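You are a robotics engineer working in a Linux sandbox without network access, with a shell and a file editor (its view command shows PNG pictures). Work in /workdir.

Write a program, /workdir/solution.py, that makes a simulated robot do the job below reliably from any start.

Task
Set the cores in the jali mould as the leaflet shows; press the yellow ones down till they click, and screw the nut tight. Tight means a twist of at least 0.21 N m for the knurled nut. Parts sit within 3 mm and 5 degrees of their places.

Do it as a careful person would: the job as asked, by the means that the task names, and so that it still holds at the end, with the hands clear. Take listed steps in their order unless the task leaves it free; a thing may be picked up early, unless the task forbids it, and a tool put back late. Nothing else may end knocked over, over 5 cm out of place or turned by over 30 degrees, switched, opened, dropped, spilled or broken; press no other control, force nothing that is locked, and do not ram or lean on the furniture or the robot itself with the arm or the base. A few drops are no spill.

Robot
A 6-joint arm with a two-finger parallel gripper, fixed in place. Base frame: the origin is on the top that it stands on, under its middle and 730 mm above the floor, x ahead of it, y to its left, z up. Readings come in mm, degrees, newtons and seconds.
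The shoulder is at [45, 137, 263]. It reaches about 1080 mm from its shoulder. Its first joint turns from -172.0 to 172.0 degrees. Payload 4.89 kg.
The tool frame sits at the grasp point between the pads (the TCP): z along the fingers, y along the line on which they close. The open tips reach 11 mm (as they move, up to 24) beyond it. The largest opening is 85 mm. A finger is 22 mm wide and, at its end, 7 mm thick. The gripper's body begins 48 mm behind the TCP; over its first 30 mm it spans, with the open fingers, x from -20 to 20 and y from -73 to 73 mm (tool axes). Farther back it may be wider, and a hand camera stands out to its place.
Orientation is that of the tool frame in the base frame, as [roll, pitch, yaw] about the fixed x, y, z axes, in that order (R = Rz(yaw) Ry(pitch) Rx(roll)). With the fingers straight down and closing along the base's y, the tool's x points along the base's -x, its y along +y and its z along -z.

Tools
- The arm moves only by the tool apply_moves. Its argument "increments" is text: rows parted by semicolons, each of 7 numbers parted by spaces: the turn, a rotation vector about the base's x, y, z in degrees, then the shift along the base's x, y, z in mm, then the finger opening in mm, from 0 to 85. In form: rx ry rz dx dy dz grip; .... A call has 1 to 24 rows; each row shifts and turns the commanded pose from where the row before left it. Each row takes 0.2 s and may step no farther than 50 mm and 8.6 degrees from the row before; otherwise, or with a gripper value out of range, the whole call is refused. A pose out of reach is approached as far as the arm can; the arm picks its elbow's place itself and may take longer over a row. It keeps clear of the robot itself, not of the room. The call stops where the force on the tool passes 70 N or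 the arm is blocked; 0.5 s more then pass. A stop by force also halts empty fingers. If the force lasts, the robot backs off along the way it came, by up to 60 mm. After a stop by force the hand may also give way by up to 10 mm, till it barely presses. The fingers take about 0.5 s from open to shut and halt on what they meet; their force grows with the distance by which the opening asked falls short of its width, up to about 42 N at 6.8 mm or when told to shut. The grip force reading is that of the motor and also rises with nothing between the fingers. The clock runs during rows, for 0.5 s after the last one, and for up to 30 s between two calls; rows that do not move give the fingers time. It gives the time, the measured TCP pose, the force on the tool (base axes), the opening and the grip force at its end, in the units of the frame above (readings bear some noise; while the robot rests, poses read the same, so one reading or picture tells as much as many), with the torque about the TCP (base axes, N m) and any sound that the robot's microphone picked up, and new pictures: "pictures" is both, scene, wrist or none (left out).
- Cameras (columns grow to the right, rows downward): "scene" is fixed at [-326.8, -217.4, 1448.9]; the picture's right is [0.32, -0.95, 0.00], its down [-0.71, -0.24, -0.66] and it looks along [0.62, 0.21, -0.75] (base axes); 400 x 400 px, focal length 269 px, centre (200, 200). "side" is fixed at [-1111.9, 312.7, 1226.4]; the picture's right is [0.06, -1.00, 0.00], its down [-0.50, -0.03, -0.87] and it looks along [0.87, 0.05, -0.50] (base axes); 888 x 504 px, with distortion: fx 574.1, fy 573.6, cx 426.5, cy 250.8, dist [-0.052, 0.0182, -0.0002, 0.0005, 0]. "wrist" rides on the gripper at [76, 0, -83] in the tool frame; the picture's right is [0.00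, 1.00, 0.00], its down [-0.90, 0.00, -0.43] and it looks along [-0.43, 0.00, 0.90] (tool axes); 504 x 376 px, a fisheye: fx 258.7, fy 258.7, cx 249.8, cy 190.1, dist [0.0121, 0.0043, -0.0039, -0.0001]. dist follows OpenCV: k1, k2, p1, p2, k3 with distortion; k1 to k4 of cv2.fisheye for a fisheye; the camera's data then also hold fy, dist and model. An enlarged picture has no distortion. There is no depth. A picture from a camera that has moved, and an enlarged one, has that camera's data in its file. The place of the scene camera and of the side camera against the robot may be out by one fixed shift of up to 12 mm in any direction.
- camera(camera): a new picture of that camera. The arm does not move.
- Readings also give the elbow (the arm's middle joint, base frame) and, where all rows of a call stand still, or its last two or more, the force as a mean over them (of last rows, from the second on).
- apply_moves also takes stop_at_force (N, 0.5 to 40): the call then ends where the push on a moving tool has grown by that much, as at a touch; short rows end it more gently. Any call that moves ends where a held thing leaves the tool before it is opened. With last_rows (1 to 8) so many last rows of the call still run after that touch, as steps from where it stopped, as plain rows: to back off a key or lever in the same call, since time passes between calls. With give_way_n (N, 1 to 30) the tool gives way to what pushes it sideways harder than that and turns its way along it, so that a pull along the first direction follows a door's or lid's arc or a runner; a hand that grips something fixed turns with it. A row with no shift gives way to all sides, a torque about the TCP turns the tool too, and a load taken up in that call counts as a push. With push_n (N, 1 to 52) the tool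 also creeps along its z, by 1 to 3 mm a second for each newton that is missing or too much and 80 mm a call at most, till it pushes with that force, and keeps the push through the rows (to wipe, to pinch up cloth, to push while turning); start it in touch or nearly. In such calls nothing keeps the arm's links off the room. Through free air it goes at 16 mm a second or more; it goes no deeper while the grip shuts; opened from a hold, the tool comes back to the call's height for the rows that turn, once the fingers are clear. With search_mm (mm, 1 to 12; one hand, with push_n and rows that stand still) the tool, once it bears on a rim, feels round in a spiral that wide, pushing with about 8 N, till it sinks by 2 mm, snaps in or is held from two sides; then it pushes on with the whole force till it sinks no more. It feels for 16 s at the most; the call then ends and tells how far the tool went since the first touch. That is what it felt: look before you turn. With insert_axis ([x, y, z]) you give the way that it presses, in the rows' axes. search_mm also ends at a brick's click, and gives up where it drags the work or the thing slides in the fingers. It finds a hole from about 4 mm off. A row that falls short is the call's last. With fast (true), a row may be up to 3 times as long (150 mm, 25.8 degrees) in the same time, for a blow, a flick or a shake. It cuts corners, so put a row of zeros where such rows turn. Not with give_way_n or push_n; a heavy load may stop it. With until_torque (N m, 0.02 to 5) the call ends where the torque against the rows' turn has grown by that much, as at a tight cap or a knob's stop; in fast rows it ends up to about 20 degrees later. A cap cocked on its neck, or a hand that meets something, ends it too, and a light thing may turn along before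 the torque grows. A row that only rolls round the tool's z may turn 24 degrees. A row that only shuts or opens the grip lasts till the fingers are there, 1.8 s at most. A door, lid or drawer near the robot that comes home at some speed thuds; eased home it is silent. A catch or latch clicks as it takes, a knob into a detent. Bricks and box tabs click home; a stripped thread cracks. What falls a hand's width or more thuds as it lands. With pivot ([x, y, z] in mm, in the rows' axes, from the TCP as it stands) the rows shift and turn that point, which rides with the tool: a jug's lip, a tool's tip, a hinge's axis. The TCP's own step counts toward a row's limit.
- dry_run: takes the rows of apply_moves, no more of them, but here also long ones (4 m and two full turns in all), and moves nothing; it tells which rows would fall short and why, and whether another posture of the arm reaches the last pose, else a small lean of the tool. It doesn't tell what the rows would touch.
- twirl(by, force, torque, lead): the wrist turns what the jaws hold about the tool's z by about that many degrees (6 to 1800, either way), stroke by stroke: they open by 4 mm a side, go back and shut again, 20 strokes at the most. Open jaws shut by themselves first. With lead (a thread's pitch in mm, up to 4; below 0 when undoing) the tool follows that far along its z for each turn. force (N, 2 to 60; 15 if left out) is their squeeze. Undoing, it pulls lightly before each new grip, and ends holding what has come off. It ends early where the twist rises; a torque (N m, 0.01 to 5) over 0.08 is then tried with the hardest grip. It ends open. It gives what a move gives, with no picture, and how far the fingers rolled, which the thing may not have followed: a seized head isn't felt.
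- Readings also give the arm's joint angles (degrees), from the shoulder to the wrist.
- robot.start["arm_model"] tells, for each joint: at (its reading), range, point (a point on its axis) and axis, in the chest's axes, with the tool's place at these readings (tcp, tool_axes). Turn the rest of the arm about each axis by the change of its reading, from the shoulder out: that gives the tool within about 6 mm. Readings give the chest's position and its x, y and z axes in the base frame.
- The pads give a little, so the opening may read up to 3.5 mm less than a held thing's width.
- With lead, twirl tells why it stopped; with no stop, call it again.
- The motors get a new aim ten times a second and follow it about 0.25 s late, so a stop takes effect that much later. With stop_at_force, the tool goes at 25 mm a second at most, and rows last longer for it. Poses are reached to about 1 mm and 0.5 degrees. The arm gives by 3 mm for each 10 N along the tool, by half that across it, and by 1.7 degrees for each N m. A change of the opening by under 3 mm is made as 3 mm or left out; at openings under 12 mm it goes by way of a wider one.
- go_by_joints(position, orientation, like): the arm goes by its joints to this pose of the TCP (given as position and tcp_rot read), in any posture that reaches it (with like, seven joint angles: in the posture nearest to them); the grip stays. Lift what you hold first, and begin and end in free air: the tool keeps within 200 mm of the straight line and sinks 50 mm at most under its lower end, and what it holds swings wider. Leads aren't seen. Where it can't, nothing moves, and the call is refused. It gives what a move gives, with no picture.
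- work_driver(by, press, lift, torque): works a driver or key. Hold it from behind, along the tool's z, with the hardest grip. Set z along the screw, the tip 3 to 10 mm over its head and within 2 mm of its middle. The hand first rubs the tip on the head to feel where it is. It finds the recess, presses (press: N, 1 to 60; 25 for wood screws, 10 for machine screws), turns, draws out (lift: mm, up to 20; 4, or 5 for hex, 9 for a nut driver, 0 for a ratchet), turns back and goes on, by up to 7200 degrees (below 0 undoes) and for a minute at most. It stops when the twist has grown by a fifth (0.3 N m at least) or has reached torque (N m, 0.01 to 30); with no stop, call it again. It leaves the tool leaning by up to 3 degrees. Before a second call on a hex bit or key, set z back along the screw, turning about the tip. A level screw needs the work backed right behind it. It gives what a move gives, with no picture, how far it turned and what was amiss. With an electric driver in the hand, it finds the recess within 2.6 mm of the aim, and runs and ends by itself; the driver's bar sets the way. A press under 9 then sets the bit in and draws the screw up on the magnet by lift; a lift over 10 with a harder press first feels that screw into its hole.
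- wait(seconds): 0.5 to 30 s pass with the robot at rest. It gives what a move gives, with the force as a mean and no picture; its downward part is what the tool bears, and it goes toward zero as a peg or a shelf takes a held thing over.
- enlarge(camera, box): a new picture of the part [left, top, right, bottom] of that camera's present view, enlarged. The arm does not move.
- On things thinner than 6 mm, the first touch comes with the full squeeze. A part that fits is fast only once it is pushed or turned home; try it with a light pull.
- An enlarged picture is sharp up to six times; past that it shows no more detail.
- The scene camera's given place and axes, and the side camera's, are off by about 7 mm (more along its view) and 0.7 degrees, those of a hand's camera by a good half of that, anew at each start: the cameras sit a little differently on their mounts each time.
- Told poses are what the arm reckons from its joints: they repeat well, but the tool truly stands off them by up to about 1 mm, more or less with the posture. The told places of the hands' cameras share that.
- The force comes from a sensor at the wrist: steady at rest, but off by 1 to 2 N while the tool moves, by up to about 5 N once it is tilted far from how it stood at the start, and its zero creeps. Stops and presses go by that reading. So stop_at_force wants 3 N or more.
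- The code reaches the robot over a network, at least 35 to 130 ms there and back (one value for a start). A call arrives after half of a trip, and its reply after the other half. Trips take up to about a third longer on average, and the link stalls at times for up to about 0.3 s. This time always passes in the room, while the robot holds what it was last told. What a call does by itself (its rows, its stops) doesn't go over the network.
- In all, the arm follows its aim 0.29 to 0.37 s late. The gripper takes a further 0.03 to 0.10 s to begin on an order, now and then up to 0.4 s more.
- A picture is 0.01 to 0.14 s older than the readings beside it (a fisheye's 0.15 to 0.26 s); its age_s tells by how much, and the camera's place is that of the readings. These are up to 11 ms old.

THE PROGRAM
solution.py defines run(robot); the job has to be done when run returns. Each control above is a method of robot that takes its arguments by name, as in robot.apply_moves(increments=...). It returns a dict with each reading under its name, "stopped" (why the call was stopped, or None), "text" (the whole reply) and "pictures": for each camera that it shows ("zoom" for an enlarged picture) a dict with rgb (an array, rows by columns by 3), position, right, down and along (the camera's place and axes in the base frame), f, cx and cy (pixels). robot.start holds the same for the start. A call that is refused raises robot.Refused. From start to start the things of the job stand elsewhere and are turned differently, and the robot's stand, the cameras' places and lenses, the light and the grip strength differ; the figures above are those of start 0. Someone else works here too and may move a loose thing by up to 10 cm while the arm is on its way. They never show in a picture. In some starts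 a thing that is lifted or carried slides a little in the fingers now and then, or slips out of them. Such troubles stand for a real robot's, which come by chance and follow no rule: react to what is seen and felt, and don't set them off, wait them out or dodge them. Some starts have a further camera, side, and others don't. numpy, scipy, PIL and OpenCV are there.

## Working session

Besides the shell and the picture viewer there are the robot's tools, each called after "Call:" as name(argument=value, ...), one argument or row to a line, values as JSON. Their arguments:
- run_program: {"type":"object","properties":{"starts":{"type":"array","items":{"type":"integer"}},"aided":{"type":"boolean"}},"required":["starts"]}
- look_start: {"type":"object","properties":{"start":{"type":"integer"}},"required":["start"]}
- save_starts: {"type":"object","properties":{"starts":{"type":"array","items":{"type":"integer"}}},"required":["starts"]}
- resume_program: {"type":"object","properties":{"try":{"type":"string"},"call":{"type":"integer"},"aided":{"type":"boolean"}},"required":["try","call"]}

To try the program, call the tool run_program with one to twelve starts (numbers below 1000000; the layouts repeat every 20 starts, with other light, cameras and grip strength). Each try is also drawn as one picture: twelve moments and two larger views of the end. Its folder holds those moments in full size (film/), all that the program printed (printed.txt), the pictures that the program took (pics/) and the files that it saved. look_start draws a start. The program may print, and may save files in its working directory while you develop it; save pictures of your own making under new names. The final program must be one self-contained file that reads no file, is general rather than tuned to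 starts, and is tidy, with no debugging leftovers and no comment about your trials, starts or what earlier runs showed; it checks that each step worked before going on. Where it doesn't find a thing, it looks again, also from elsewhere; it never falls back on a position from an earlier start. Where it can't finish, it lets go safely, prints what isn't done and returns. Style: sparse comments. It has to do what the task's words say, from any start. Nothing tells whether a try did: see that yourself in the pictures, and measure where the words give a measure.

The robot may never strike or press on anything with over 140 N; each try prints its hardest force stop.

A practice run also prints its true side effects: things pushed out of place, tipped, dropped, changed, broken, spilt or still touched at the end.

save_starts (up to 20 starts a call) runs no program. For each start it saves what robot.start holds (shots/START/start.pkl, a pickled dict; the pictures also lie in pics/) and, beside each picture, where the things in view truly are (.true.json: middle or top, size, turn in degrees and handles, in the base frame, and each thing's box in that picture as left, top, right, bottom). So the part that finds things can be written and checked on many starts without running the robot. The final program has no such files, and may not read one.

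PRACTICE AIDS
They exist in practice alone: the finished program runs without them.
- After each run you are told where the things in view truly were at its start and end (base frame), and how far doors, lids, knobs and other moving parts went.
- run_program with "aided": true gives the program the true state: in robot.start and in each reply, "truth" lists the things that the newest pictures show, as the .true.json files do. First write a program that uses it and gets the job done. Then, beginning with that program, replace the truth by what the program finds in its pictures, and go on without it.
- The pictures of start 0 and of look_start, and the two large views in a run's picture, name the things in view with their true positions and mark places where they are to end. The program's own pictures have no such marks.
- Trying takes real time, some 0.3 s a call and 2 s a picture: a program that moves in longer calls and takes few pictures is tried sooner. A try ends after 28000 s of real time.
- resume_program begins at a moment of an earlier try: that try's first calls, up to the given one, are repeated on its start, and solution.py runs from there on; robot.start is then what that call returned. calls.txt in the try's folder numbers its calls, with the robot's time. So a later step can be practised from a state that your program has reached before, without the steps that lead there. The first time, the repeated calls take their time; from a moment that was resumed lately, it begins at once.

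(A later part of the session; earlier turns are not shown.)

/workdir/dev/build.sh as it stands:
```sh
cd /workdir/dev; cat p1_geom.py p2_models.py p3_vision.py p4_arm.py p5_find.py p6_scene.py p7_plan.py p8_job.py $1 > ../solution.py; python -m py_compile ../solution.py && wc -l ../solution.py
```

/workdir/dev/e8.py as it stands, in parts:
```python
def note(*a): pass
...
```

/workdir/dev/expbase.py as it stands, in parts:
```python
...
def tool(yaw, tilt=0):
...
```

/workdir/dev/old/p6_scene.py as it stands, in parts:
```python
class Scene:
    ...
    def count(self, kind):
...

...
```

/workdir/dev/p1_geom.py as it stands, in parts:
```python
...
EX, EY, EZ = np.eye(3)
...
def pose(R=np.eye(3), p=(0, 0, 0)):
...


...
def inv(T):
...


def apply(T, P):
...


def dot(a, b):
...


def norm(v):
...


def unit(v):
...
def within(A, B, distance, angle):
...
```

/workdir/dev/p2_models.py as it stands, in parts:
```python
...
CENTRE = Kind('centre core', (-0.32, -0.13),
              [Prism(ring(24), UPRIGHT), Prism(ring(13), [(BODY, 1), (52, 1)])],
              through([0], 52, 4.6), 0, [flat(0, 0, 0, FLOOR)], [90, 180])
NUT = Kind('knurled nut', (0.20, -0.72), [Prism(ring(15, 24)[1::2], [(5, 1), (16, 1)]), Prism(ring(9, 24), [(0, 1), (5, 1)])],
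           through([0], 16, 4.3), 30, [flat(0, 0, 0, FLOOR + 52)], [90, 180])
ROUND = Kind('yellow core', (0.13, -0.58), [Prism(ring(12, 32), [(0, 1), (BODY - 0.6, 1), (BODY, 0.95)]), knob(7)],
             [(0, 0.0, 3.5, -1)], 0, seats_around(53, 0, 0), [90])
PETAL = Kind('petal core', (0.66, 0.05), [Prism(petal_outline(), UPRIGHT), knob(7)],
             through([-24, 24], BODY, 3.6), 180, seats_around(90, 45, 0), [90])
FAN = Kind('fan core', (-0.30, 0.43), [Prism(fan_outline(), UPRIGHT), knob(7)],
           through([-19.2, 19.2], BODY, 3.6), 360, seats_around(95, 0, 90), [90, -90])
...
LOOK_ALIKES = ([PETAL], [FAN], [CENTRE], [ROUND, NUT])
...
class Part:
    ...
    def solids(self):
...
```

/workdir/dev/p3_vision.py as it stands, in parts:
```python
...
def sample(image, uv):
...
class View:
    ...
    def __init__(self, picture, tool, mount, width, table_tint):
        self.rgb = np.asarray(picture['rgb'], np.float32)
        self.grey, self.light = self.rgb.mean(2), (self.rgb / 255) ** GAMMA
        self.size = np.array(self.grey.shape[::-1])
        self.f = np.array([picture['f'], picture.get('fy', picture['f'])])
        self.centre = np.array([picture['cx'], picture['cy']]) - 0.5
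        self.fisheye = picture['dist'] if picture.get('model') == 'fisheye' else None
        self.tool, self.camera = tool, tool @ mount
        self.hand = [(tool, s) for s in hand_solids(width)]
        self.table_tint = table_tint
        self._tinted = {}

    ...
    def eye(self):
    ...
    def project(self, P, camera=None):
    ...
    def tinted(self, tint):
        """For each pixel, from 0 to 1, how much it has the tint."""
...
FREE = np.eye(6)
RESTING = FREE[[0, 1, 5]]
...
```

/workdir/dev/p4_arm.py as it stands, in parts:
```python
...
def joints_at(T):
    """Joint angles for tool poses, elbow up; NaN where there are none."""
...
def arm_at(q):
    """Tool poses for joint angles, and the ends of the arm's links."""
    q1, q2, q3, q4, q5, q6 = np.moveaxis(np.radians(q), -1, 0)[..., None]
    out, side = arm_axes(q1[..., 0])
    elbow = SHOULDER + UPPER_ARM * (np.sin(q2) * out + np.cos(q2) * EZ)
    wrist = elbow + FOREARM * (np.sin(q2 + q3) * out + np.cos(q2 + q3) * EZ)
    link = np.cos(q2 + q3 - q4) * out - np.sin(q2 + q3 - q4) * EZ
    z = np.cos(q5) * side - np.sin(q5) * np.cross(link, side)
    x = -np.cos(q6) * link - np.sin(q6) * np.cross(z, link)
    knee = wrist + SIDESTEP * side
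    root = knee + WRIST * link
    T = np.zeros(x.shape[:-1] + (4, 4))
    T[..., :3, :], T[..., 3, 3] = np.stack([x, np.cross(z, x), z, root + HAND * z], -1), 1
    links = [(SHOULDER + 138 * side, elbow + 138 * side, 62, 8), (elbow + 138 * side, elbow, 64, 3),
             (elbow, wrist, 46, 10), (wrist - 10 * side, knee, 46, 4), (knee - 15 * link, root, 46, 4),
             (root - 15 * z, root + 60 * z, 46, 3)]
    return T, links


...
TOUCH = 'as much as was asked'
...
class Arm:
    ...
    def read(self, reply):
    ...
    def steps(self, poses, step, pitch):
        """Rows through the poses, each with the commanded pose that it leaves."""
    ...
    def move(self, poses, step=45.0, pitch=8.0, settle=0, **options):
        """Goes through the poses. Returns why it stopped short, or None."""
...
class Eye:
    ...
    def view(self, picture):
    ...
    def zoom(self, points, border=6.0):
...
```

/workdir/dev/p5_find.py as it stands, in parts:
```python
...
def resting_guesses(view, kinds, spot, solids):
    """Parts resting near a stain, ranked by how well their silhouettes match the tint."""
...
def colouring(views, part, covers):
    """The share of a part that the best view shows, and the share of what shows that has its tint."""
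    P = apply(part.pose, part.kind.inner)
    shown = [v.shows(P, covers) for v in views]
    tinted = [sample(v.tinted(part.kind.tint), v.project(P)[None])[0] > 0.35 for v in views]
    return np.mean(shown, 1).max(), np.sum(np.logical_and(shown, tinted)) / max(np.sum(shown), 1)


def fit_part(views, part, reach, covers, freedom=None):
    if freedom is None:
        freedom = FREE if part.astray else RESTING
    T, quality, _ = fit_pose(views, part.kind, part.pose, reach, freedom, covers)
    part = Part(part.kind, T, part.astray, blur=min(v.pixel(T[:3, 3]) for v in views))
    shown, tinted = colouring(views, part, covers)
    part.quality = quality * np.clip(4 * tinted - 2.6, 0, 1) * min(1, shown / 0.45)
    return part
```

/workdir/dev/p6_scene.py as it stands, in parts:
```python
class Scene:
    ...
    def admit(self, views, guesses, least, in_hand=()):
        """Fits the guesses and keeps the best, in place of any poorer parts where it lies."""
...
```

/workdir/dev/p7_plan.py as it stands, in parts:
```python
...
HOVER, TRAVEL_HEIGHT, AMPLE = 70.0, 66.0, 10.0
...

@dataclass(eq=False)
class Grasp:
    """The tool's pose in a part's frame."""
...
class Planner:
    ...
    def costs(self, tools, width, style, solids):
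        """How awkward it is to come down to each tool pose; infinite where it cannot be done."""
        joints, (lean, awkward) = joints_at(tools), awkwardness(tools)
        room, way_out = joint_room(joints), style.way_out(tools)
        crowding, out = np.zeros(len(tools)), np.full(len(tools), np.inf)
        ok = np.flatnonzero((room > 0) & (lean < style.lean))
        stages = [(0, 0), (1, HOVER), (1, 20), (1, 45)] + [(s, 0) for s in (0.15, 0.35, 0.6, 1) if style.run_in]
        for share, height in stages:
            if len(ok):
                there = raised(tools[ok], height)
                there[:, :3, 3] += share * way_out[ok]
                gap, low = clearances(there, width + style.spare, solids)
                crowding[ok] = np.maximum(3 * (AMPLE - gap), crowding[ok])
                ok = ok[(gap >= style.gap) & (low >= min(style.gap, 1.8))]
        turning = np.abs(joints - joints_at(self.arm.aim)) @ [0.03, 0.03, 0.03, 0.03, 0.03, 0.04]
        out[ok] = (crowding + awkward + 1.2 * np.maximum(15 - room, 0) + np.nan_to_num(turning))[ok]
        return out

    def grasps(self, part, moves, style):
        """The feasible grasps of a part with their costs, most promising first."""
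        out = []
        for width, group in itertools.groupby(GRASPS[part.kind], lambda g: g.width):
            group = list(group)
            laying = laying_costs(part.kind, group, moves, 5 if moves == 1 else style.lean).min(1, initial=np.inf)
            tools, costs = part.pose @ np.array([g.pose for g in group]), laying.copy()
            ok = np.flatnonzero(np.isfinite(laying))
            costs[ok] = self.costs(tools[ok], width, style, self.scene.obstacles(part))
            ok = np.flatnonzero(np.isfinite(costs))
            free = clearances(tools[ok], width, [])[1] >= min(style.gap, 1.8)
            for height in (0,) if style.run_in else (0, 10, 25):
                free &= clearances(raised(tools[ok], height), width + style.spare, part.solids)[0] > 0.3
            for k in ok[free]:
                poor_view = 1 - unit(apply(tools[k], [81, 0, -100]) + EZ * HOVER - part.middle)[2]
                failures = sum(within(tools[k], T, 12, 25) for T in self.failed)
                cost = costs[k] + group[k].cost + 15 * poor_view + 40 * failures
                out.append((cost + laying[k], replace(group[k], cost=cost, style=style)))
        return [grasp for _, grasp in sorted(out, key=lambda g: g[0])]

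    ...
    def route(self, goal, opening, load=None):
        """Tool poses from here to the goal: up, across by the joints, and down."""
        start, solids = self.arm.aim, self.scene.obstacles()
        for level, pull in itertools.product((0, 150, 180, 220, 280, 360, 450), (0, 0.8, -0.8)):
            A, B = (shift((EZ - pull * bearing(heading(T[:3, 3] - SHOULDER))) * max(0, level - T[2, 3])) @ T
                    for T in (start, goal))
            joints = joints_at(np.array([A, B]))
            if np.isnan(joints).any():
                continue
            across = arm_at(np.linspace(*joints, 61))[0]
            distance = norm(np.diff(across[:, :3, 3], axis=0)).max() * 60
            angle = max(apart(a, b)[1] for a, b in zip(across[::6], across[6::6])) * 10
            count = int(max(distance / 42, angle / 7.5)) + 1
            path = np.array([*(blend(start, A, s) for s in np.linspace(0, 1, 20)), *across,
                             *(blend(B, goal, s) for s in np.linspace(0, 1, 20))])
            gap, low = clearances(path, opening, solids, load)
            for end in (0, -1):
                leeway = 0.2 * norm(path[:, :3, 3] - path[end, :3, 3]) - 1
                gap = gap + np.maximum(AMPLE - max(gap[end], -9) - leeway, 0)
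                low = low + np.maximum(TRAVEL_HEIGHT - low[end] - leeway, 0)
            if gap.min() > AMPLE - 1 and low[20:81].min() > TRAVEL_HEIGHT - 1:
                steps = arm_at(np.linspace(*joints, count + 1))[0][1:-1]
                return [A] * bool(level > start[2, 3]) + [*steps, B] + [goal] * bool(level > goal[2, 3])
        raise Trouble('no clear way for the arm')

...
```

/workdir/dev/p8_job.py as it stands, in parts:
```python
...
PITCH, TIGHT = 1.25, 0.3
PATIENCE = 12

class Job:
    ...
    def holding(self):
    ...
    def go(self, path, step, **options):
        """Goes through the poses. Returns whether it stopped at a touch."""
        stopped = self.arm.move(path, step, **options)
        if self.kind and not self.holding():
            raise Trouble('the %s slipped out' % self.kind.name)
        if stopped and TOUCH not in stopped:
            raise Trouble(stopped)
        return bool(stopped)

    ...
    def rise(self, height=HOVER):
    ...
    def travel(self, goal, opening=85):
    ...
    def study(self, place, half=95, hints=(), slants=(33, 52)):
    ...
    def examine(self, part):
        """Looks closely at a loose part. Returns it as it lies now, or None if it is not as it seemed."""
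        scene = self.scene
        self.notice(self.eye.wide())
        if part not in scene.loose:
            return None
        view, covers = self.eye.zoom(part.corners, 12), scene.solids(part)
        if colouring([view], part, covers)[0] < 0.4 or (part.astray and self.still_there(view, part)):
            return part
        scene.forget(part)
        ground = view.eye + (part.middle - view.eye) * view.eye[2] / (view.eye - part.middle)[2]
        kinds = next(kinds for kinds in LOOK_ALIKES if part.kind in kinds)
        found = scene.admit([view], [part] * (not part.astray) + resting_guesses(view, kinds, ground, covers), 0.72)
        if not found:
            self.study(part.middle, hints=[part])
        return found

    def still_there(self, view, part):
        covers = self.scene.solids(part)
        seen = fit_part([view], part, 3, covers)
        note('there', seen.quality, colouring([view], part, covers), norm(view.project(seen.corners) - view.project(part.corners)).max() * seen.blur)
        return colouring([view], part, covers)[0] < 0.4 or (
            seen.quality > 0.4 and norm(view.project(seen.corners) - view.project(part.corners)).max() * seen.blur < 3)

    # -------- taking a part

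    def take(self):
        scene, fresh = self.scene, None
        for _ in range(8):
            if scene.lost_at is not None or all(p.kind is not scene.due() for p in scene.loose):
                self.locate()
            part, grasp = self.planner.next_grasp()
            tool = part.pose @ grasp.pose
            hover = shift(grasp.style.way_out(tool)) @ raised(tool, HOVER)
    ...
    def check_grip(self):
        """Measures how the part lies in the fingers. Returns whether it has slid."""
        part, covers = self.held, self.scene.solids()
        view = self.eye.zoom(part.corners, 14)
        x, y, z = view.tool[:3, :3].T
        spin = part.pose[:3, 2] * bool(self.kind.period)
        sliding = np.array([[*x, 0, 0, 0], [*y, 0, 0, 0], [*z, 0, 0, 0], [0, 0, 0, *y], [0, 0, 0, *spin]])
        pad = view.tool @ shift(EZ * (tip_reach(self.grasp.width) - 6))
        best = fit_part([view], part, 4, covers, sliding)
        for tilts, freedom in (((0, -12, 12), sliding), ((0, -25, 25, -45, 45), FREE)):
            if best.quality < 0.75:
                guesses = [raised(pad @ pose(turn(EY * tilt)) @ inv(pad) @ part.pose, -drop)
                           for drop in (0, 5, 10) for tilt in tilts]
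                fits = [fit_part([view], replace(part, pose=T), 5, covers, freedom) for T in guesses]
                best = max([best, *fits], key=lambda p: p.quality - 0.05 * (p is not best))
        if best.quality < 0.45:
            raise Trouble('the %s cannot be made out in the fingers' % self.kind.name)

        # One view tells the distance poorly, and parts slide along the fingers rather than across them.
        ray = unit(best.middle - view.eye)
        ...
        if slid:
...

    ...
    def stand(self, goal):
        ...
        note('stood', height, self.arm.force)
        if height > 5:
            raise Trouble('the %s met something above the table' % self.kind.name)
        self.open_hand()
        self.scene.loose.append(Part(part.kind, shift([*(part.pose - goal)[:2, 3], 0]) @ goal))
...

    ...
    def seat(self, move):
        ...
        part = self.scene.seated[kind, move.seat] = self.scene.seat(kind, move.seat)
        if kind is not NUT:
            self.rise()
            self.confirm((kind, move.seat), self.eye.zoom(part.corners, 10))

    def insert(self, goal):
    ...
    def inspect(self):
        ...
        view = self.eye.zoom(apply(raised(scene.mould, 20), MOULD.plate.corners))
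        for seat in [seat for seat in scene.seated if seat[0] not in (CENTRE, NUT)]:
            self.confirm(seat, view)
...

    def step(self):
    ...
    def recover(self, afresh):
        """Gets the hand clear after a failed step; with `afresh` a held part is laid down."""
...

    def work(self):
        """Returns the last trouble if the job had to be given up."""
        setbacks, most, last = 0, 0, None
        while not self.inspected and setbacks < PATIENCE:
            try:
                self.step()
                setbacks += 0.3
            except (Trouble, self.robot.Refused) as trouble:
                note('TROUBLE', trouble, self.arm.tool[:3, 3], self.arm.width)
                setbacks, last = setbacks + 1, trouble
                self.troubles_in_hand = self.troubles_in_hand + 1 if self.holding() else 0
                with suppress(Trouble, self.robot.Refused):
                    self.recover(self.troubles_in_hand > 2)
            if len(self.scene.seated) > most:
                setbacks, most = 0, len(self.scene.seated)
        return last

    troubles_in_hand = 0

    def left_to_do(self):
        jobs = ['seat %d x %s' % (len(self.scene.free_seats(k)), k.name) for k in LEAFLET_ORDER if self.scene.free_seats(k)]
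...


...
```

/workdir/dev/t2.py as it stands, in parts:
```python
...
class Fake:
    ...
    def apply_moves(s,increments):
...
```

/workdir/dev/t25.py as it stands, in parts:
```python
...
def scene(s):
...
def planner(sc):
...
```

View /workdir/m.png

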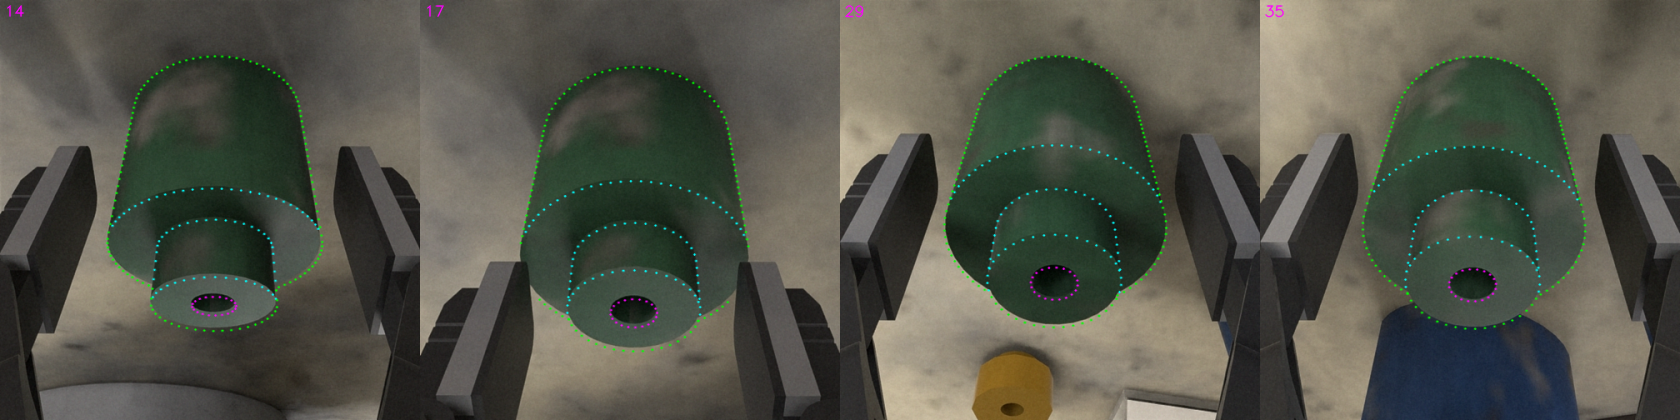

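```bash
cd /workdir/dev; python - <<'E'
def sub(f,a,b):
    s=open(f).read(); assert s.count(a)==1,(f,a,s.count(a)); open(f,'w').write(s.replace(a,b))
sub('p4_arm.py','''             (elbow, wrist, 46, 10), (wrist - 10 * side, knee, 46, 4), (knee - 15 * link, root, 46, 4),
             (root - 15 * z, root + 60 * z, 46, 3)]''','''             (elbow, wrist, 46, 10), (wrist + 35 * unit(wrist - elbow), wrist - 20 * side, 58, 2),
             (wrist, knee, 52, 4), (knee - 25 * link, root, 52, 4), (root - 20 * z, root + 60 * z, 48, 3)]''')
sub('p5_find.py','''    tinted = [sample(v.tinted(part.kind.tint), v.project(P)[None])[0] > 0.35 for v in views]
''','''    tinted = [sample(np.maximum(v.tinted(part.kind.tint), v.glare), v.project(P)[None])[0] > 0.35 for v in views]
''')
sub('p3_vision.py','''        self.size = np.array(self.grey.shape[::-1])
''','''        self.glare = (self.rgb[..., :2].min(2) > 245) & (self.rgb[..., 2] < 225)
        self.size = np.array(self.grey.shape[::-1])
''')
sub('p5_find.py','''        freedom = FREE if part.astray else RESTING
''','''        freedom = FREE if part.astray else RESTING
    if not part.kind.period:
        spin = np.r_[0, 0, 0, part.pose[:3, 2]]
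        freedom = freedom - np.outer(freedom @ spin, spin)
''')
sub('p8_job.py','''        spin = part.pose[:3, 2] * bool(self.kind.period)
        sliding = np.array([[*x, 0, 0, 0], [*y, 0, 0, 0], [*z, 0, 0, 0], [0, 0, 0, *y], [0, 0, 0, *spin]])
''','''        sliding = np.vstack([FREE[:3], [0, 0, 0, *y], [0, 0, 0, *part.pose[:3, 2]]])
''')
sub('p8_job.py',"        x, y, z = view.tool[:3, :3].T\n","        x, y = view.tool[:3, :2].T\n")
s=open('p8_job.py').read()
a=s.index("        view, covers = self.eye.zoom(part.corners, 12), scene.solids(part)\n"); b=s.index("    # -------- taking a part")
s=s[:a]+'''        view, covers = self.eye.zoom(part.corners, 12), scene.solids(part)
        if colouring([view], part, covers)[0] < 0.4:
            return part
        unmoved = part.astray and self.still_there(view, part)
        scene.loose.remove(part)
        ground = view.eye + (part.middle - view.eye) * view.eye[2] / (view.eye - part.middle)[2]
        kinds = next(kinds for kinds in LOOK_ALIKES if part.kind in kinds)
        guesses = [part] * (not part.astray) + resting_guesses(view, kinds, ground, covers)
        found = scene.admit([view], guesses, 0.85 if unmoved else 0.72)
        if unmoved and not found:
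            scene.loose.append(part)
            return part
        if not found or norm(found.middle - part.middle) > 20:
            scene.lost_at = part.middle
        if not found:
            self.study(part.middle, hints=[part])
        return found

    def still_there(self, view, part):
        covers = self.scene.solids(part)
        seen = fit_part([view], part, 3, covers)
        marks = part.kind.corners * (1 if part.kind in (PETAL, FAN) else EZ)
        moved = norm(view.project(apply(seen.pose, marks)) - view.project(apply(part.pose, marks))).max() * seen.blur
        note('there', seen.quality, colouring([view], part, covers), moved)
        return colouring([view], part, covers)[0] < 0.4 or (seen.quality > (0.4 if part.astray else 0.2) and moved < 3)

'''+s[b:]
open('p8_job.py','w').write(s)
sub('p7_plan.py','''        turning = np.abs(joints - joints_at(self.arm.aim)) @ [0.03, 0.03, 0.03, 0.03, 0.03, 0.04]
        out[ok] = (crowding + awkward + 1.2 * np.maximum(15 - room, 0) + np.nan_to_num(turning))[ok]
        return out
''','''        turning = np.abs(joints - joints_at(self.arm.aim)) @ [0.03, 0.03, 0.03, 0.03, 0.03, 0.04]
        wrist_height = arm_at(joints)[1][2][1][:, 2]
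        out[ok] = (crowding + awkward + turning + 1.2 * np.maximum(15 - room, 0) + np.maximum(155 - wrist_height, 0))[ok]
        for T in self.failed:
            out[(norm(tools[:, :3, 3] - T[:3, 3]) < 15) & (dot(tools[:, :3, :3], T[:3, :3]).sum(1) > 2.8)] += 40
        return out
''')
sub('p7_plan.py','''                failures = sum(within(tools[k], T, 12, 25) for T in self.failed)
                cost = costs[k] + group[k].cost + 15 * poor_view + 40 * failures
''','''                cost = costs[k] + group[k].cost + 15 * poor_view
''')
E
grep -n "failed" p*.py; (timeout 560 python t25.py rests > /tmp/a.txt &  timeout 560 python t25.py 16 $(seq 0 10) $(seq 12 15) 17 19 > /tmp/b.txt; wait); grep FAIL /tmp/a.txt; cat /tmp/b.txt
```

```text
p7_plan.py:136:        self.scene, self.arm, self.failed = scene, arm, []
p7_plan.py:155:        for T in self.failed:
p8_job.py:266:            self.planner.failed.append(tool)
p8_job.py:534:        """Gets the hand clear after a failed step; with `afresh` a held part is laid down."""
knurled nut [0. 1. 0.] (130, -74) 0.4 FAIL no knurled nut can be taken
yellow core [0. 1. 0.] (130, -74) 0.8 FAIL no yellow core can be taken
petal core [0. 0. 1.] (130, -74) 0.3 FAIL no petal core can be taken
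petal core [0. 0. 1.] (100, -190) 0.3 FAIL no petal core can be taken
petal core [0. 1. 0.] (130, -74) 7.0 FAIL no clear way for the arm
petal core [0. 1. 0.] (100, -190) 5.9 FAIL no clear way for the arm
fan core [0. 0. 1.] (130, -74) 0.2 FAIL no fan core can be taken
fan core [0. 0. 1.] (100, -190) 0.4 FAIL no fan core can be taken
fan core [0. 1. 0.] (130, -74) 0.3 FAIL no fan core can be taken
fan core [ 0. -1.  0.] (130, -74) 0.1 FAIL no fan core can be taken
fan core [ 0. -1.  0.] (100, -190) 0.2 FAIL no fan core can be taken
16 33 s 21 y(0,0,w24) y(15,0,w58) f(30,30,w14)
0 22 s 19 c(15,15,w48)
1 27 s 20 k(15,15,w29) y(0,0,w24)
2 32 s 21 y(0,0,w24) y(0,0,w24)
3 34 s 23 k(30,30,w29) y(0,0,w24) p(15,15,w14) p(15,15,w14) f(15,15,w14)
4 32 s 23 y(15,15,w24) y(15,0,w58) p(15,15,w14) f(30,30,w14) f(30,30,w14)
5 16 s 20 y(15,15,w24) f(15,15,w14)
6 15 s 22 c(30,30,w48) k(30,30,w29) y(0,0,w58) p(15,15,w14)
7 11 s 20 p(15,15,w14) p(30,30,w14)
8 10 s 19 p(15,15,w14)
9 20 s 25 k(30,60,w29) y(0,0,w24) y(0,0,w24) y(0,0,w24) p(15,15,w14) f(15,15,w14) f(15,15,w14)
10 14 s 21 y(21,15,w14) p(30,30,w14) f(30,30,w14)
12 13 s 21 k(45,45,w29) y(15,15,w24) f(30,30,w14)
13 11 s 20 k(30,30,w29) p(30,30,w14)
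14 15 s 22 c(30,30,w48) k(15,15,w29) y(15,15,w24) p(30,30,w14)
15 18 s 22 y(0,0,w58) y(15,0,w24) p(15,15,w14) f(15,15,w14)
17 15 s 21 c(45,45,w48) p(15,15,w14) f(45,45,w14)
19 19 s 23 c(30,30,w48) k(30,30,w29) y(0,0,w24) y(0,0,w24) f(30,30,w14)
```

```bash
cd /workdir/dev; cat > ed.py <<'E'
def sub(f,a,b):
    s=open(f).read(); assert s.count(a)==1,(f,a,s.count(a)); open(f,'w').write(s.replace(a,b))
def between(f,a,b,new):
    s=open(f).read(); assert s.count(a)==1,(f,a,s.count(a)); i=s.index(a); j=s.index(b,i) if b else len(s); open(f,'w').write(s[:i]+new+s[j:])
E
python - <<'E'
from ed import *
sub('p7_plan.py',"self.scene, self.arm, self.failed = scene, arm, []","self.scene, self.arm, self.failed, self.blocked = scene, arm, [], []")
sub('p7_plan.py','''        for T in self.failed:
            out[(norm(tools[:, :3, 3] - T[:3, 3]) < 15) & (dot(tools[:, :3, :3], T[:3, :3]).sum(1) > 2.8)] += 40
        return out
''','''        return out + 40 * count_near(tools, self.failed, 15)
''')
sub('p7_plan.py',"ok = ok[(gap >= style.gap) & (low >= min(style.gap, 1.8))]","ok = ok[(gap >= style.gap) & (low >= min(style.gap, 1.8)) & (count_near(there, self.blocked, 30) == 0)]")
sub('p7_plan.py',"if gap.min() > AMPLE - 1 and low[20:81].min() > TRAVEL_HEIGHT - 1:","if gap.min() > AMPLE - 1 and low[20:81].min() > TRAVEL_HEIGHT - 1 and not count_near(path, self.blocked, 30).any():")
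sub('p7_plan.py','''@dataclass(eq=False)
class Move:''','''def count_near(tools, poses, distance):
    """For each tool pose: how many of the poses lie within a distance and 25 degrees of it."""
    tools, poses = tools[:, None], np.reshape(poses, (-1, 4, 4))
    turned = dot(tools[..., :3, :3], poses[:, :3, :3]).sum(-1) < 1 + 2 * np.cos(np.radians(25))
    return ((norm(tools[..., :3, 3] - poses[:, :3, 3]) < distance) & ~turned).sum(1)


@dataclass(eq=False)
class Move:''')
sub('p8_job.py','''        if stopped and TOUCH not in stopped:
            raise''','''        if stopped and 'blocked' in stopped:
            self.planner.blocked.append(self.arm.tool)
        if stopped and TOUCH not in stopped:
            raise''')
sub('p8_job.py','''        if height > 5:
''','''        if height > 5:
            self.planner.failed.append(goal @ self.grasp.pose)
''')
sub('p8_job.py','''        if kind is not NUT:
            self.rise()
            self.confirm''','''        if kind is not NUT:
            self.rise()
        if kind not in (NUT, ROUND):
            self.confirm''')
sub('p8_job.py',"if seat[0] not in (CENTRE, NUT)]","if seat[0] in (PETAL, FAN)]")
sub('p8_job.py',"PATIENCE = 12","PATIENCE = 30")
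between('p8_job.py',"    def work(self):","    def left_to_do",'''    def work(self):
        """Goes on till the job is done or gets no further. Returns the last trouble."""
        idle, most, tries_in_hand, last = 0, 0, 0, None
        while not self.inspected and idle < PATIENCE:
            try:
                self.step()
            except (Trouble, self.robot.Refused) as trouble:
                note('TROUBLE', trouble, self.arm.tool[:3, 3], self.arm.width)
                last = trouble
                with suppress(Trouble, self.robot.Refused):
                    self.recover(tries_in_hand > 2)
            tries_in_hand = tries_in_hand + 1 if self.holding() else 0
            idle = 0 if len(self.scene.seated) > most else idle + 1
            most = max(most, len(self.scene.seated))
        return last

''')
E
cat > d_drop.py <<'E'


# ---- practice only: let parts fall on purpose
_glide, _dest = Job.glide, Planner.destination
_st = {}
def _d(self, part, grasp):
    m = _dest(self, part, grasp); _st['move'] = m; return m
Planner.destination = _d
def _g(self, path, step=20, settle=3):
    if 'rng' not in _st:
        _st['rng'] = np.random.default_rng(int(abs(np.asarray(self.robot.start['pictures']['wrist']['rgb']).sum())))
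        _st['at'] = set(_st['rng'].choice(14, DROPS, replace=False).tolist())
    m, rng, n = _st.get('move'), _st['rng'], len(self.scene.seated)
    if not (self.kind and step == 45 and m and m.seat is not None and n in _st['at']):
        return _glide(self, path, step, settle)
    _st['at'].discard(n); _st['move'] = None
    arm = self.arm; rows = arm.steps(list(path), 45, 8); rows += [(np.zeros(6), rows[-1][1])] * 5
    d = np.array([np.abs(apply(inv(self.scene.mould), T[:3, 3])[:2]).max() for _, T in rows[:-3]])
    k = int(rng.choice(np.flatnonzero(d < 150))) + 1
    rows = rows[:k + 3]; grips = [0] * k + [self.grasp.width + 7] * 2 + [0]
    while rows:
        cut = len(rows) if len(rows) <= 24 else min(24, len(rows) - 10)
        arm.read(self.robot.apply_moves(increments='; '.join(' '.join('%.2f' % v for v in (*r, g)) for (r, _), g in zip(rows[:cut], grips))))
        rows, grips = rows[cut:], grips[cut:]
    arm.aim = arm.tool; arm.move([], settle=3)
    note('INJECTED', self.kind.name)
    self.go([], 1, settle=1)
    return self.travel(path[-1])
Job.glide = _g
DROPS = 4
E
sh build.sh "d_log.py d_drop.py"
```

```text
2036 ../solution.py
```

Call:
run_program(
  starts=[31,32,33,34,35,36,37,38],
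  aided=true,
)

```text
start 31: the program ran to its end; ended at 1261 s after 729 calls; force stops 0; side effects: none; picture: runs/021_start31/film.png
truly, at the start (base frame, mm): petal core middle [485.0, -587.0, 29.0], turned -159.0 degrees; petal core middle [324.0, -674.0, 29.0], turned -123.0 degrees; petal core middle [101.0, -820.0, 29.0], turned 43.0 degrees; petal core middle [111.0, -650.0, 29.0], turned 162.0 degrees; fan core middle [282.0, -183.0, 29.0], turned 99.0 degrees; fan core middle [335.0, -134.0, 29.0], turned 121.0 degrees; fan core middle [437.0, -173.0, 29.0], turned -77.0 degrees; fan core middle [30.0, -264.0, 29.0], turned 117.0 degrees; centre core middle [491.0, -421.0, 26.0], turned 155.0 degrees; small round core middle [344.0, -782.0, 12.0], turned -93.0 degrees; small round core middle [435.0, -808.0, 12.0], turned 17.0 degrees; small round core middle [512.0, -689.0, 12.0], turned 136.0 degrees; small round core middle [300.0, -920.0, 12.0], turned -72.0 degrees; knurled nut middle [324.0, -250.0, 8.0], turned 121.0 degrees
truly, at the end (base frame, mm): petal core middle [323.0, -386.0, 33.0], turned -135.0 degrees; petal core middle [323.0, -513.0, 33.0], turned -45.0 degrees; petal core middle [195.0, -386.0, 33.0], turned 135.0 degrees; petal core middle [196.0, -514.0, 33.0], turned -135.0 degrees; fan core middle [352.0, -449.0, 33.0], turned 90.0 degrees; fan core middle [260.0, -542.0, 33.0], turned -1.0 degrees; fan core middle [259.0, -357.0, 33.0], turned -180.0 degrees; fan core middle [221.0, -386.0, 58.0], turned -127.0 degrees; centre core middle [260.0, -450.0, 30.0], turned 111.0 degrees; small round core middle [259.0, -397.0, 33.0], turned -41.0 degrees; small round core middle [260.0, -503.0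, 33.0], turned -58.0 degrees; small round core middle [313.0, -450.0, 33.0], turned 16.0 degrees; small round core middle [207.0, -450.0, 33.0], turned -20.0 degrees; knurled nut middle [260.0, -450.0, 64.0], turned 80.0 degrees; jali mould middle [260.0, -450.0, 37.0], turned 90.0 degrees; leaflet middle [-74.0, -557.0, 133.0], turned 91.0 degrees
Not done: seat 1 x fan core, inspect the mould. Last trouble: no fan core can be taken
seated 13 t 1260.9 cpu 91 troubles 32

start 32: the program ran to its end; ended at 2540 s after 1247 calls; force stops 0; side effects: none; picture: runs/021_start32/film.png
truly, at the start (base frame, mm): petal core middle [680.0, 427.0, 29.0], turned -107.0 degrees; petal core middle [753.0, 304.0, 29.0], turned 149.0 degrees; petal core middle [720.0, 571.0, 29.0], turned -26.0 degrees; petal core middle [815.0, 202.0, 29.0], turned 78.0 degrees; fan core middle [276.0, 95.0, 29.0], turned 64.0 degrees; fan core middle [379.0, -16.0, 29.0], turned -76.0 degrees; fan core middle [303.0, -223.0, 29.0], turned 39.0 degrees; fan core middle [505.0, -108.0, 29.0], turned 156.0 degrees; centre core middle [433.0, -230.0, 26.0], turned 92.0 degrees; small round core middle [847.0, 393.0, 12.0], turned -150.0 degrees; small round core middle [523.0, 467.0, 12.0], turned -150.0 degrees; small round core middle [844.0, 509.0, 12.0], turned 61.0 degrees; small round core middle [866.0, 300.0, 12.0], turned -143.0 degrees; knurled nut middle [220.0, -64.0, 8.0], turned 150.0 degrees
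truly, at the end (base frame, mm): petal core middle [680.0, 427.0, 29.0], turned -107.0 degrees; petal core middle [753.0, 304.0, 29.0], turned 149.0 degrees; petal core middle [720.0, 571.0, 29.0], turned -26.0 degrees; petal core middle [815.0, 202.0, 29.0], turned 78.0 degrees; fan core middle [276.0, 95.0, 29.0], turned 64.0 degrees; fan core middle [303.0, -223.0, 29.0], turned 39.0 degrees; fan core middle [505.0, -108.0, 29.0], turned 156.0 degrees; centre core middle [559.0, 148.0, 30.0], turned 138.0 degrees; small round core middle [847.0, 393.0, 12.0], turned -150.0 degrees; small round core middle [523.0, 467.0, 12.0], turned -150.0 degrees; small round core middle [844.0, 509.0, 12.0], turned 61.0 degrees; small round core middle [866.0, 300.0, 12.0], turned -143.0 degrees; knurled nut middle [526.0, 53.0, 12.0], turned -110.0 degrees; leaflet middle [811.0, -72.0, 133.0], turned -136.0 degrees
Not done: seat 1 x knurled nut, seat 4 x yellow core, seat 4 x petal core, seat 4 x fan core, tighten the nut, inspect the mould. Last trouble: no knurled nut can be taken
seated 1 t 2539.6 cpu 260 troubles 27

start 33: the program ran to its end; ended at 1219 s after 657 calls; force stops 0; side effects: none; picture: runs/021_start33/film.png
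truly, at the start (base frame, mm): petal core middle [816.0, -262.0, 29.0], turned 82.0 degrees; petal core middle [639.0, -120.0, 29.0], turned -152.0 degrees; petal core middle [821.0, -455.0, 29.0], turned 85.0 degrees; petal core middle [984.0, -436.0, 29.0], turned 79.0 degrees; fan core middle [528.0, -58.0, 29.0], turned -86.0 degrees; fan core middle [321.0, -357.0, 29.0], turned -101.0 degrees; fan core middle [494.0, -521.0, 29.0], turned 170.0 degrees; fan core middle [397.0, -117.0, 29.0], turned -47.0 degrees; centre core middle [203.0, -390.0, 26.0], turned 134.0 degrees; small round core middle [928.0, -155.0, 12.0], turned 139.0 degrees; small round core middle [777.0, -22.0, 12.0], turned -45.0 degrees; small round core middle [965.0, -307.0, 12.0], turned 94.0 degrees; knurled nut middle [263.0, -216.0, 8.0], turned -114.0 degrees
truly, at the end (base frame, mm): petal core middle [663.0, -276.0, 33.0], turned 45.0 degrees; petal core middle [536.0, -277.0, 33.0], turned 135.0 degrees; petal core middle [663.0, -404.0, 33.0], turned 135.0 degrees; petal core middle [536.0, -404.0, 33.0], turned -135.0 degrees; fan core middle [507.0, -339.0, 33.0], turned -90.0 degrees; fan core middle [599.0, -433.0, 33.0], turned 0.0 degrees; fan core middle [600.0, -247.0, 33.0], turned 180.0 degrees; fan core middle [693.0, -340.0, 33.0], turned 90.0 degrees; centre core middle [600.0, -340.0, 30.0], turned -167.0 degrees; small round core middle [600.0, -393.0, 33.0], turned 87.0 degrees; small round core middle [547.0, -340.0, 33.0], turned -3.0 degrees; small round core middle [653.0, -340.0, 33.0], turned 57.0 degrees; small round core middle [600.0, -287.0, 33.0], turned 72.0 degrees; knurled nut middle [600.0, -340.0, 64.0], turned -128.0 degrees; jali mould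 middle [600.0, -340.0, 37.0], turned -180.0 degrees; leaflet middle [600.0, -662.0, 133.0], turned 180.0 degrees
seated 14 t 1218.4 cpu 85 troubles 4

start 34: the program ran to its end; ended at 1296 s after 712 calls; force stops 0; side effects: none; picture: runs/021_start34/film.png
truly, at the start (base frame, mm): petal core middle [928.0, -53.0, 29.0], turned -41.0 degrees; petal core middle [627.0, 66.0, 29.0], turned 91.0 degrees; petal core middle [951.0, -462.0, 29.0], turned -4.0 degrees; petal core middle [763.0, -136.0, 29.0], turned 49.0 degrees; fan core middle [409.0, -41.0, 29.0], turned 10.0 degrees; fan core middle [212.0, -305.0, 29.0], turned 87.0 degrees; fan core middle [300.0, -235.0, 29.0], turned 117.0 degrees; fan core middle [252.0, -431.0, 29.0], turned -21.0 degrees; centre core middle [91.0, -285.0, 26.0], turned -127.0 degrees; small round core middle [904.0, -156.0, 12.0], turned -138.0 degrees; small round core middle [855.0, -361.0, 12.0], turned 126.0 degrees; small round core middle [890.0, -240.0, 12.0], turned 163.0 degrees; small round core middle [959.0, -250.0, 12.0], turned -69.0 degrees; knurled nut middle [331.0, -139.0, 8.0], turned -40.0 degrees; jali mould middle [550.0, -240.0, 37.0], turned 180.0 degrees; leaflet middle [564.0, -537.0, 133.0], turned 177.0 degrees
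truly, at the end (base frame, mm): petal core middle [614.0, -303.0, 33.0], turned -45.0 degrees; petal core middle [485.0, -176.0, 33.0], turned 135.0 degrees; petal core middle [486.0, -303.0, 33.0], turned 45.0 degrees; petal core middle [613.0, -176.0, 33.0], turned 45.0 degrees; fan core middle [456.0, -239.0, 33.0], turned -88.0 degrees; fan core middle [550.0, -333.0, 33.0], turned 0.0 degrees; fan core middle [550.0, -147.0, 33.0], turned -180.0 degrees; fan core middle [643.0, -240.0, 33.0], turned 90.0 degrees; centre core middle [550.0, -240.0, 30.0], turned -27.0 degrees; small round core middle [549.0, -292.0, 33.0], turned 100.0 degrees; small round core middle [602.0, -239.0, 33.0], turned 46.0 degrees; small round core middle [549.0, -186.0, 33.0], turned 90.0 degrees; small round core middle [496.0, -239.0, 33.0], turned 8.0 degrees; knurled nut middle [549.0, -239.0, 64.0], turned -37.0 degrees; jali mould middle [549.0, -239.0, 37.0], turned 180.0 degrees; leaflet middle [564.0, -537.0, 133.0], turned 177.0 degrees
seated 14 t 1295.4 cpu 94 troubles 9

start 35: the program ran to its end; ended at 1033 s after 561 calls; force stops 0; side effects: none; picture: runs/021_start35/film.png
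truly, at the start (base frame, mm): petal core middle [938.0, -176.0, 29.0], turned -15.0 degrees; petal core middle [933.0, -352.0, 29.0], turned -29.0 degrees; petal core middle [649.0, -110.0, 29.0], turned -161.0 degrees; petal core middle [745.0, -464.0, 29.0], turned 5.0 degrees; fan core middle [101.0, -342.0, 29.0], turned 162.0 degrees; fan core middle [441.0, -128.0, 29.0], turned -77.0 degrees; fan core middle [305.0, -257.0, 29.0], turned 133.0 degrees; fan core middle [100.0, -459.0, 29.0], turned -88.0 degrees; centre core middle [265.0, -391.0, 26.0], turned -108.0 degrees; small round core middle [692.0, -285.0, 12.0], turned -179.0 degrees; small round core middle [772.0, -403.0, 12.0], turned -11.0 degrees; small round core middle [744.0, -207.0, 12.0], turned 127.0 degrees; small round core middle [789.0, -560.0, 12.0], turned 53.0 degrees; knurled nut middle [470.0, -520.0, 8.0], turned -90.0 degrees
truly, at the end (base frame, mm): petal core middle [437.0, -276.0, 33.0], turned -45.0 degrees; petal core middle [427.0, -400.0, 28.0], turned -64.0 degrees; petal core middle [564.0, -276.0, 33.0], turned -135.0 degrees; petal core middle [564.0, -403.0, 33.0], turned -45.0 degrees; fan core middle [101.0, -342.0, 29.0], turned 162.0 degrees; fan core middle [441.0, -128.0, 29.0], turned -77.0 degrees; fan core middle [305.0, -257.0, 29.0], turned 133.0 degrees; fan core middle [100.0, -459.0, 29.0], turned -88.0 degrees; centre core middle [500.0, -340.0, 30.0], turned -64.0 degrees; small round core middle [553.0, -340.0, 33.0], turned 11.0 degrees; small round core middle [500.0, -393.0, 33.0], turned -130.0 degrees; small round core middle [500.0, -287.0, 33.0], turned -134.0 degrees; small round core middle [447.0, -340.0, 33.0], turned -116.0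 degrees; knurled nut middle [500.0, -340.0, 64.0], turned -104.0 degrees; jali mould middle [500.0, -340.0, 37.0], turned 180.0 degrees; leaflet middle [524.0, -662.0, 133.0], turned -179.0 degrees
Not done: seat 1 x petal core, seat 4 x fan core, inspect the mould. Last trouble: no petal core can be taken
seated 9 t 1032.8 cpu 78 troubles 31

start 36: the program ran to its end; ended at 2204 s after 1135 calls; force stops 0; side effects: none; picture: runs/021_start36/film.png
truly, at the start (base frame, mm): petal core middle [849.0, -138.0, 29.0], turned -100.0 degrees; petal core middle [915.0, -295.0, 29.0], turned 63.0 degrees; petal core middle [806.0, -293.0, 29.0], turned -73.0 degrees; petal core middle [850.0, -434.0, 29.0], turned -36.0 degrees; fan core middle [363.0, -351.0, 29.0], turned -51.0 degrees; fan core middle [306.0, -148.0, 29.0], turned 28.0 degrees; fan core middle [482.0, -480.0, 29.0], turned 170.0 degrees; fan core middle [218.0, -404.0, 29.0], turned -84.0 degrees; centre core middle [414.0, -142.0, 26.0], turned -14.0 degrees; small round core middle [1002.0, -247.0, 12.0], turned 84.0 degrees; small round core middle [770.0, -72.0, 12.0], turned 118.0 degrees; small round core middle [928.0, -126.0, 12.0], turned -26.0 degrees; small round core middle [1000.0, -59.0, 12.0], turned -175.0 degrees; knurled nut middle [365.0, -488.0, 8.0], turned -156.0 degrees
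truly, at the end (base frame, mm): petal core middle [849.0, -138.0, 29.0], turned -100.0 degrees; petal core middle [915.0, -295.0, 29.0], turned 63.0 degrees; petal core middle [806.0, -293.0, 29.0], turned -73.0 degrees; petal core middle [850.0, -434.0, 29.0], turned -36.0 degrees; fan core middle [362.0, -352.0, 29.0], turned -49.0 degrees; fan core middle [306.0, -148.0, 29.0], turned 28.0 degrees; fan core middle [482.0, -480.0, 29.0], turned 170.0 degrees; fan core middle [218.0, -404.0, 29.0], turned -84.0 degrees; centre core middle [600.0, -290.0, 30.0], turned -113.0 degrees; small round core middle [1002.0, -247.0, 12.0], turned 84.0 degrees; small round core middle [600.0, -237.0, 33.0], turned 90.0 degrees; small round core middle [928.0, -126.0, 12.0], turned -26.0 degrees; small round core middle [653.0, -290.0, 33.0], turned 46.0 degrees; knurled nut middle [600.0, -290.0, 64.0], turned 47.0 degrees; jali mould middle [600.0, -290.0, 37.0], turned -180.0 degrees
Not done: seat 2 x yellow core, seat 4 x petal core, seat 4 x fan core, inspect the mould. Last trouble: no yellow core can be made out
seated 4 t 2203.8 cpu 450 troubles 35

start 37: the program ran to its end; ended at 1145 s after 660 calls; force stops 0; side effects: none; picture: runs/021_start37/film.png
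truly, at the start (base frame, mm): petal core middle [860.0, -172.0, 29.0], turned 151.0 degrees; petal core middle [690.0, -366.0, 29.0], turned -100.0 degrees; petal core middle [864.0, -546.0, 29.0], turned 34.0 degrees; petal core middle [721.0, -574.0, 29.0], turned 130.0 degrees; fan core middle [172.0, -173.0, 29.0], turned 103.0 degrees; fan core middle [109.0, -438.0, 29.0], turned 52.0 degrees; fan core middle [183.0, -443.0, 29.0], turned -95.0 degrees; fan core middle [259.0, -424.0, 29.0], turned -74.0 degrees; centre core middle [-11.0, -287.0, 26.0], turned -9.0 degrees; small round core middle [732.0, -468.0, 12.0], turned 96.0 degrees; small round core middle [641.0, -16.0, 12.0], turned 23.0 degrees; small round core middle [880.0, -269.0, 12.0], turned 131.0 degrees; small round core middle [875.0, -441.0, 12.0], turned 171.0 degrees; knurled nut middle [255.0, -316.0, 8.0], turned 28.0 degrees; jali mould middle [450.0, -340.0, 37.0], turned 180.0 degrees
truly, at the end (base frame, mm): petal core middle [513.0, -404.0, 33.0], turned 135.0 degrees; petal core middle [513.0, -276.0, 33.0], turned -135.0 degrees; petal core middle [386.0, -277.0, 33.0], turned -45.0 degrees; petal core middle [386.0, -404.0, 33.0], turned 45.0 degrees; fan core middle [450.0, -246.0, 33.0], turned 180.0 degrees; fan core middle [543.0, -340.0, 33.0], turned 91.0 degrees; fan core middle [450.0, -433.0, 33.0], turned 0.0 degrees; fan core middle [357.0, -340.0, 33.0], turned -89.0 degrees; centre core middle [450.0, -340.0, 30.0], turned 86.0 degrees; small round core middle [503.0, -339.0, 33.0], turned -139.0 degrees; small round core middle [397.0, -339.0, 33.0], turned -16.0 degrees; small round core middle [450.0, -286.0, 33.0], turned -100.0 degrees; small round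 core middle [450.0, -392.0, 33.0], turned 8.0 degrees; knurled nut middle [450.0, -339.0, 64.0], turned 24.0 degrees; jali mould middle [450.0, -339.0, 37.0], turned -180.0 degrees; leaflet middle [387.0, -637.0, 133.0], turned 178.0 degrees
seated 14 t 1144.5 cpu 82 troubles 4

start 38: the program ran to its end; ended at 2216 s after 1061 calls; force stops 0; side effects: none; picture: runs/021_start38/film.png
truly, at the start (base frame, mm): petal core middle [739.0, -282.0, 29.0], turned 164.0 degrees; petal core middle [862.0, -464.0, 29.0], turned 30.0 degrees; petal core middle [729.0, -181.0, 29.0], turned 177.0 degrees; petal core middle [721.0, -417.0, 29.0], turned -157.0 degrees; fan core middle [352.0, -7.0, 29.0], turned 56.0 degrees; fan core middle [195.0, -331.0, 29.0], turned 86.0 degrees; fan core middle [253.0, -242.0, 29.0], turned -21.0 degrees; fan core middle [292.0, -424.0, 29.0], turned -133.0 degrees; centre core middle [117.0, -346.0, 26.0], turned 112.0 degrees; small round core middle [961.0, -256.0, 12.0], turned -31.0 degrees; small round core middle [512.0, -13.0, 12.0], turned -106.0 degrees; small round core middle [815.0, -201.0, 12.0], turned -97.0 degrees; small round core middle [828.0, -9.0, 12.0], turned 172.0 degrees; knurled nut middle [437.0, -96.0, 8.0], turned -47.0 degrees; jali mould middle [500.0, -290.0, 37.0], turned 180.0 degrees
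truly, at the end (base frame, mm): petal core middle [739.0, -282.0, 29.0], turned 164.0 degrees; petal core middle [862.0, -464.0, 29.0], turned 30.0 degrees; petal core middle [729.0, -181.0, 29.0], turned 177.0 degrees; petal core middle [721.0, -417.0, 29.0], turned -157.0 degrees; fan core middle [352.0, -7.0, 29.0], turned 56.0 degrees; fan core middle [195.0, -331.0, 29.0], turned 86.0 degrees; fan core middle [253.0, -242.0, 29.0], turned -21.0 degrees; centre core middle [499.0, -289.0, 30.0], turned 170.0 degrees; small round core middle [961.0, -256.0, 12.0], turned -31.0 degrees; small round core middle [500.0, -237.0, 33.0], turned 89.0 degrees; small round core middle [553.0, -290.0, 33.0], turned 44.0 degrees; small round core middle [447.0, -290.0, 33.0], turned -26.0 degrees; knurled nut middle [500.0, -290.0, 64.0], turned -102.0 degrees
Not done: seat 1 x yellow core, seat 4 x petal core, seat 4 x fan core, inspect the mould. Last trouble: no yellow core can be made out
seated 5 t 2216.5 cpu 441 troubles 31
```

```bash
cd /workdir/runs; for s in 31 32 35; do echo == $s; grep -E "INJECTED|TROUBLE|stud" 021_start$s/notes.txt | cut -c1-200 | awk '{k=$3 $4 $5 $6 $7; if (k!=last || $3!="TROUBLE") print; last=k}' | head -24; done
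```

```text
== 31
 534.1 v80 INJECTED yellow core
 535.0 v80 TROUBLE the yellow core slipped out [ 259.7 -396.1  141.3] 0.00
 555.9 v85 study [ 323.7  -422.33   30.  ] 95 4
 555.9 v85 studied [('yellow core', array([ 322.8, -423.6,   27.1]), array([-0.  , -0.01,  1.  ]), 0.77)]
 680.8 v110 INJECTED yellow core
 681.7 v110 TROUBLE the yellow core slipped out [ 207.4 -450.7  140.2] 0.00
 707.4 v115 study [ 207.9  -450.16   30.  ] 95 4
 707.4 v115 studied [('yellow core', array([ 207. , -449.5,   28.3]), array([-0., -0.,  1.]), 0.76)]
 755.9 v127 TROUBLE the petal core has moved [ 111.4 -650.1   65.9] 27.50
 810.1 v142 INJECTED petal core
 811.0 v142 TROUBLE the petal core slipped out [ 324.6 -512.9  140. ] 0.00
 836.8 v147 study [ 327.51 -544.53   30.  ] 95 4
 836.8 v147 studied [('petal core', array([ 328.5, -544.6,   36.8]), array([-0.08,  0.89,  0.45]), 0.83)]
 851.2 v150 TROUBLE the petal core has moved [ 325.7 -510.3   66.4] 30.10
1159.9 v226 INJECTED fan core
1160.8 v226 TROUBLE the fan core slipped out [ 187.7 -436.2  140.6] 0.00
1182.8 v231 study [ 232.79 -400.37   30.  ] 95 4
1182.8 v231 studied [('fan core', array([ 225.4, -389.4,   56.3]), array([-0.81,  0.59, -0.  ]), 0.87)]
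1182.8 v231 TROUBLE no fan core can be taken [ 255.3 -394.9  166.9] 85.10
== 32
 137.8 v32 INJECTED knurled nut
 138.7 v32 TROUBLE the knurled nut slipped out [557.8 149.6 114.3] 0.00
 163.2 v37 study [525.26  55.02  30.  ] 95 4
 163.2 v37 studied []
 196.1 v41 study [557.8 149.6  30. ] 150 4
 196.1 v41 studied []
 225.2 v46 study [558.28 149.67  30.  ] 150 4
 225.2 v46 studied []
 287.2 v61 TROUBLE no knurled nut can be taken [ 570.3 -298.1  195.1] 85.30
 329.6 v70 study [522.93  54.78  30.  ] 95 4
 329.6 v70 studied []
 375.3 v81 TROUBLE no knurled nut can be taken [ 570.5 -298.2  195.2] 85.30
 419.3 v90 study [523.14  54.15  30.  ] 95 4
 419.3 v90 studied []
 464.9 v101 TROUBLE no knurled nut can be taken [ 571.  -298.4  194.5] 85.30
 507.1 v110 study [522.07  54.7   30.  ] 95 4
 507.1 v110 studied []
 553.7 v121 TROUBLE no knurled nut can be taken [ 571.1 -298.4  194.9] 85.30
 596.0 v130 study [522.54  54.48  30.  ] 95 4
 596.0 v130 studied []
 642.9 v141 TROUBLE no knurled nut can be taken [ 572.  -297.8  195.3] 85.30
 685.4 v150 study [522.19  54.76  30.  ] 95 4
 685.4 v150 studied []
 733.2 v161 TROUBLE no knurled nut can be taken [ 570.8 -298.2  194.8] 85.30
== 35
 337.3 v41 INJECTED yellow core
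 338.2 v41 TROUBLE the yellow core slipped out [ 553.  -339.5  140.2] 0.00
 362.3 v46 study [ 593.27 -341.53   30.  ] 95 4
 362.3 v46 studied [('yellow core', array([ 590.7, -341.1,   27.1]), array([-0.,  0.,  1.]), 0.88)]
 689.5 v110 INJECTED petal core
 690.4 v110 TROUBLE the petal core slipped out [ 563.4 -274.6  140.7] 0.00
 713.2 v115 study [ 564.89 -273.54   30.  ] 95 4
 713.2 v115 studied [('petal core', array([ 562.6, -275.3,   26.8]), array([ 0., -0.,  1.]), 0.95)]
 764.2 v127 INJECTED petal core
 765.1 v127 TROUBLE the petal core slipped out [ 564.3 -403.   141. ] 0.00
 793.8 v132 study [ 563.83 -403.93   30.  ] 95 4
 793.8 v132 studied [('petal core', array([ 563.5, -403.5,   26.8]), array([0., 0., 1.]), 0.86)]
 838.9 v144 TROUBLE the petal core slipped out [ 937.1 -175.7  136.7] 0.00
 926.4 v165 INJECTED petal core
 927.3 v165 TROUBLE the petal core slipped out [ 436.2 -403.   140.9] 0.00
 951.5 v170 study [ 430.65 -395.66   30.  ] 95 4
 951.5 v170 studied [('petal core', array([ 430.8, -398.2,   31.1]), array([-0.72, -0.27, -0.64]), 0.7)]
 951.5 v170 TROUBLE no petal core can be taken [ 444.  -373.7  165.1] 85.20
```

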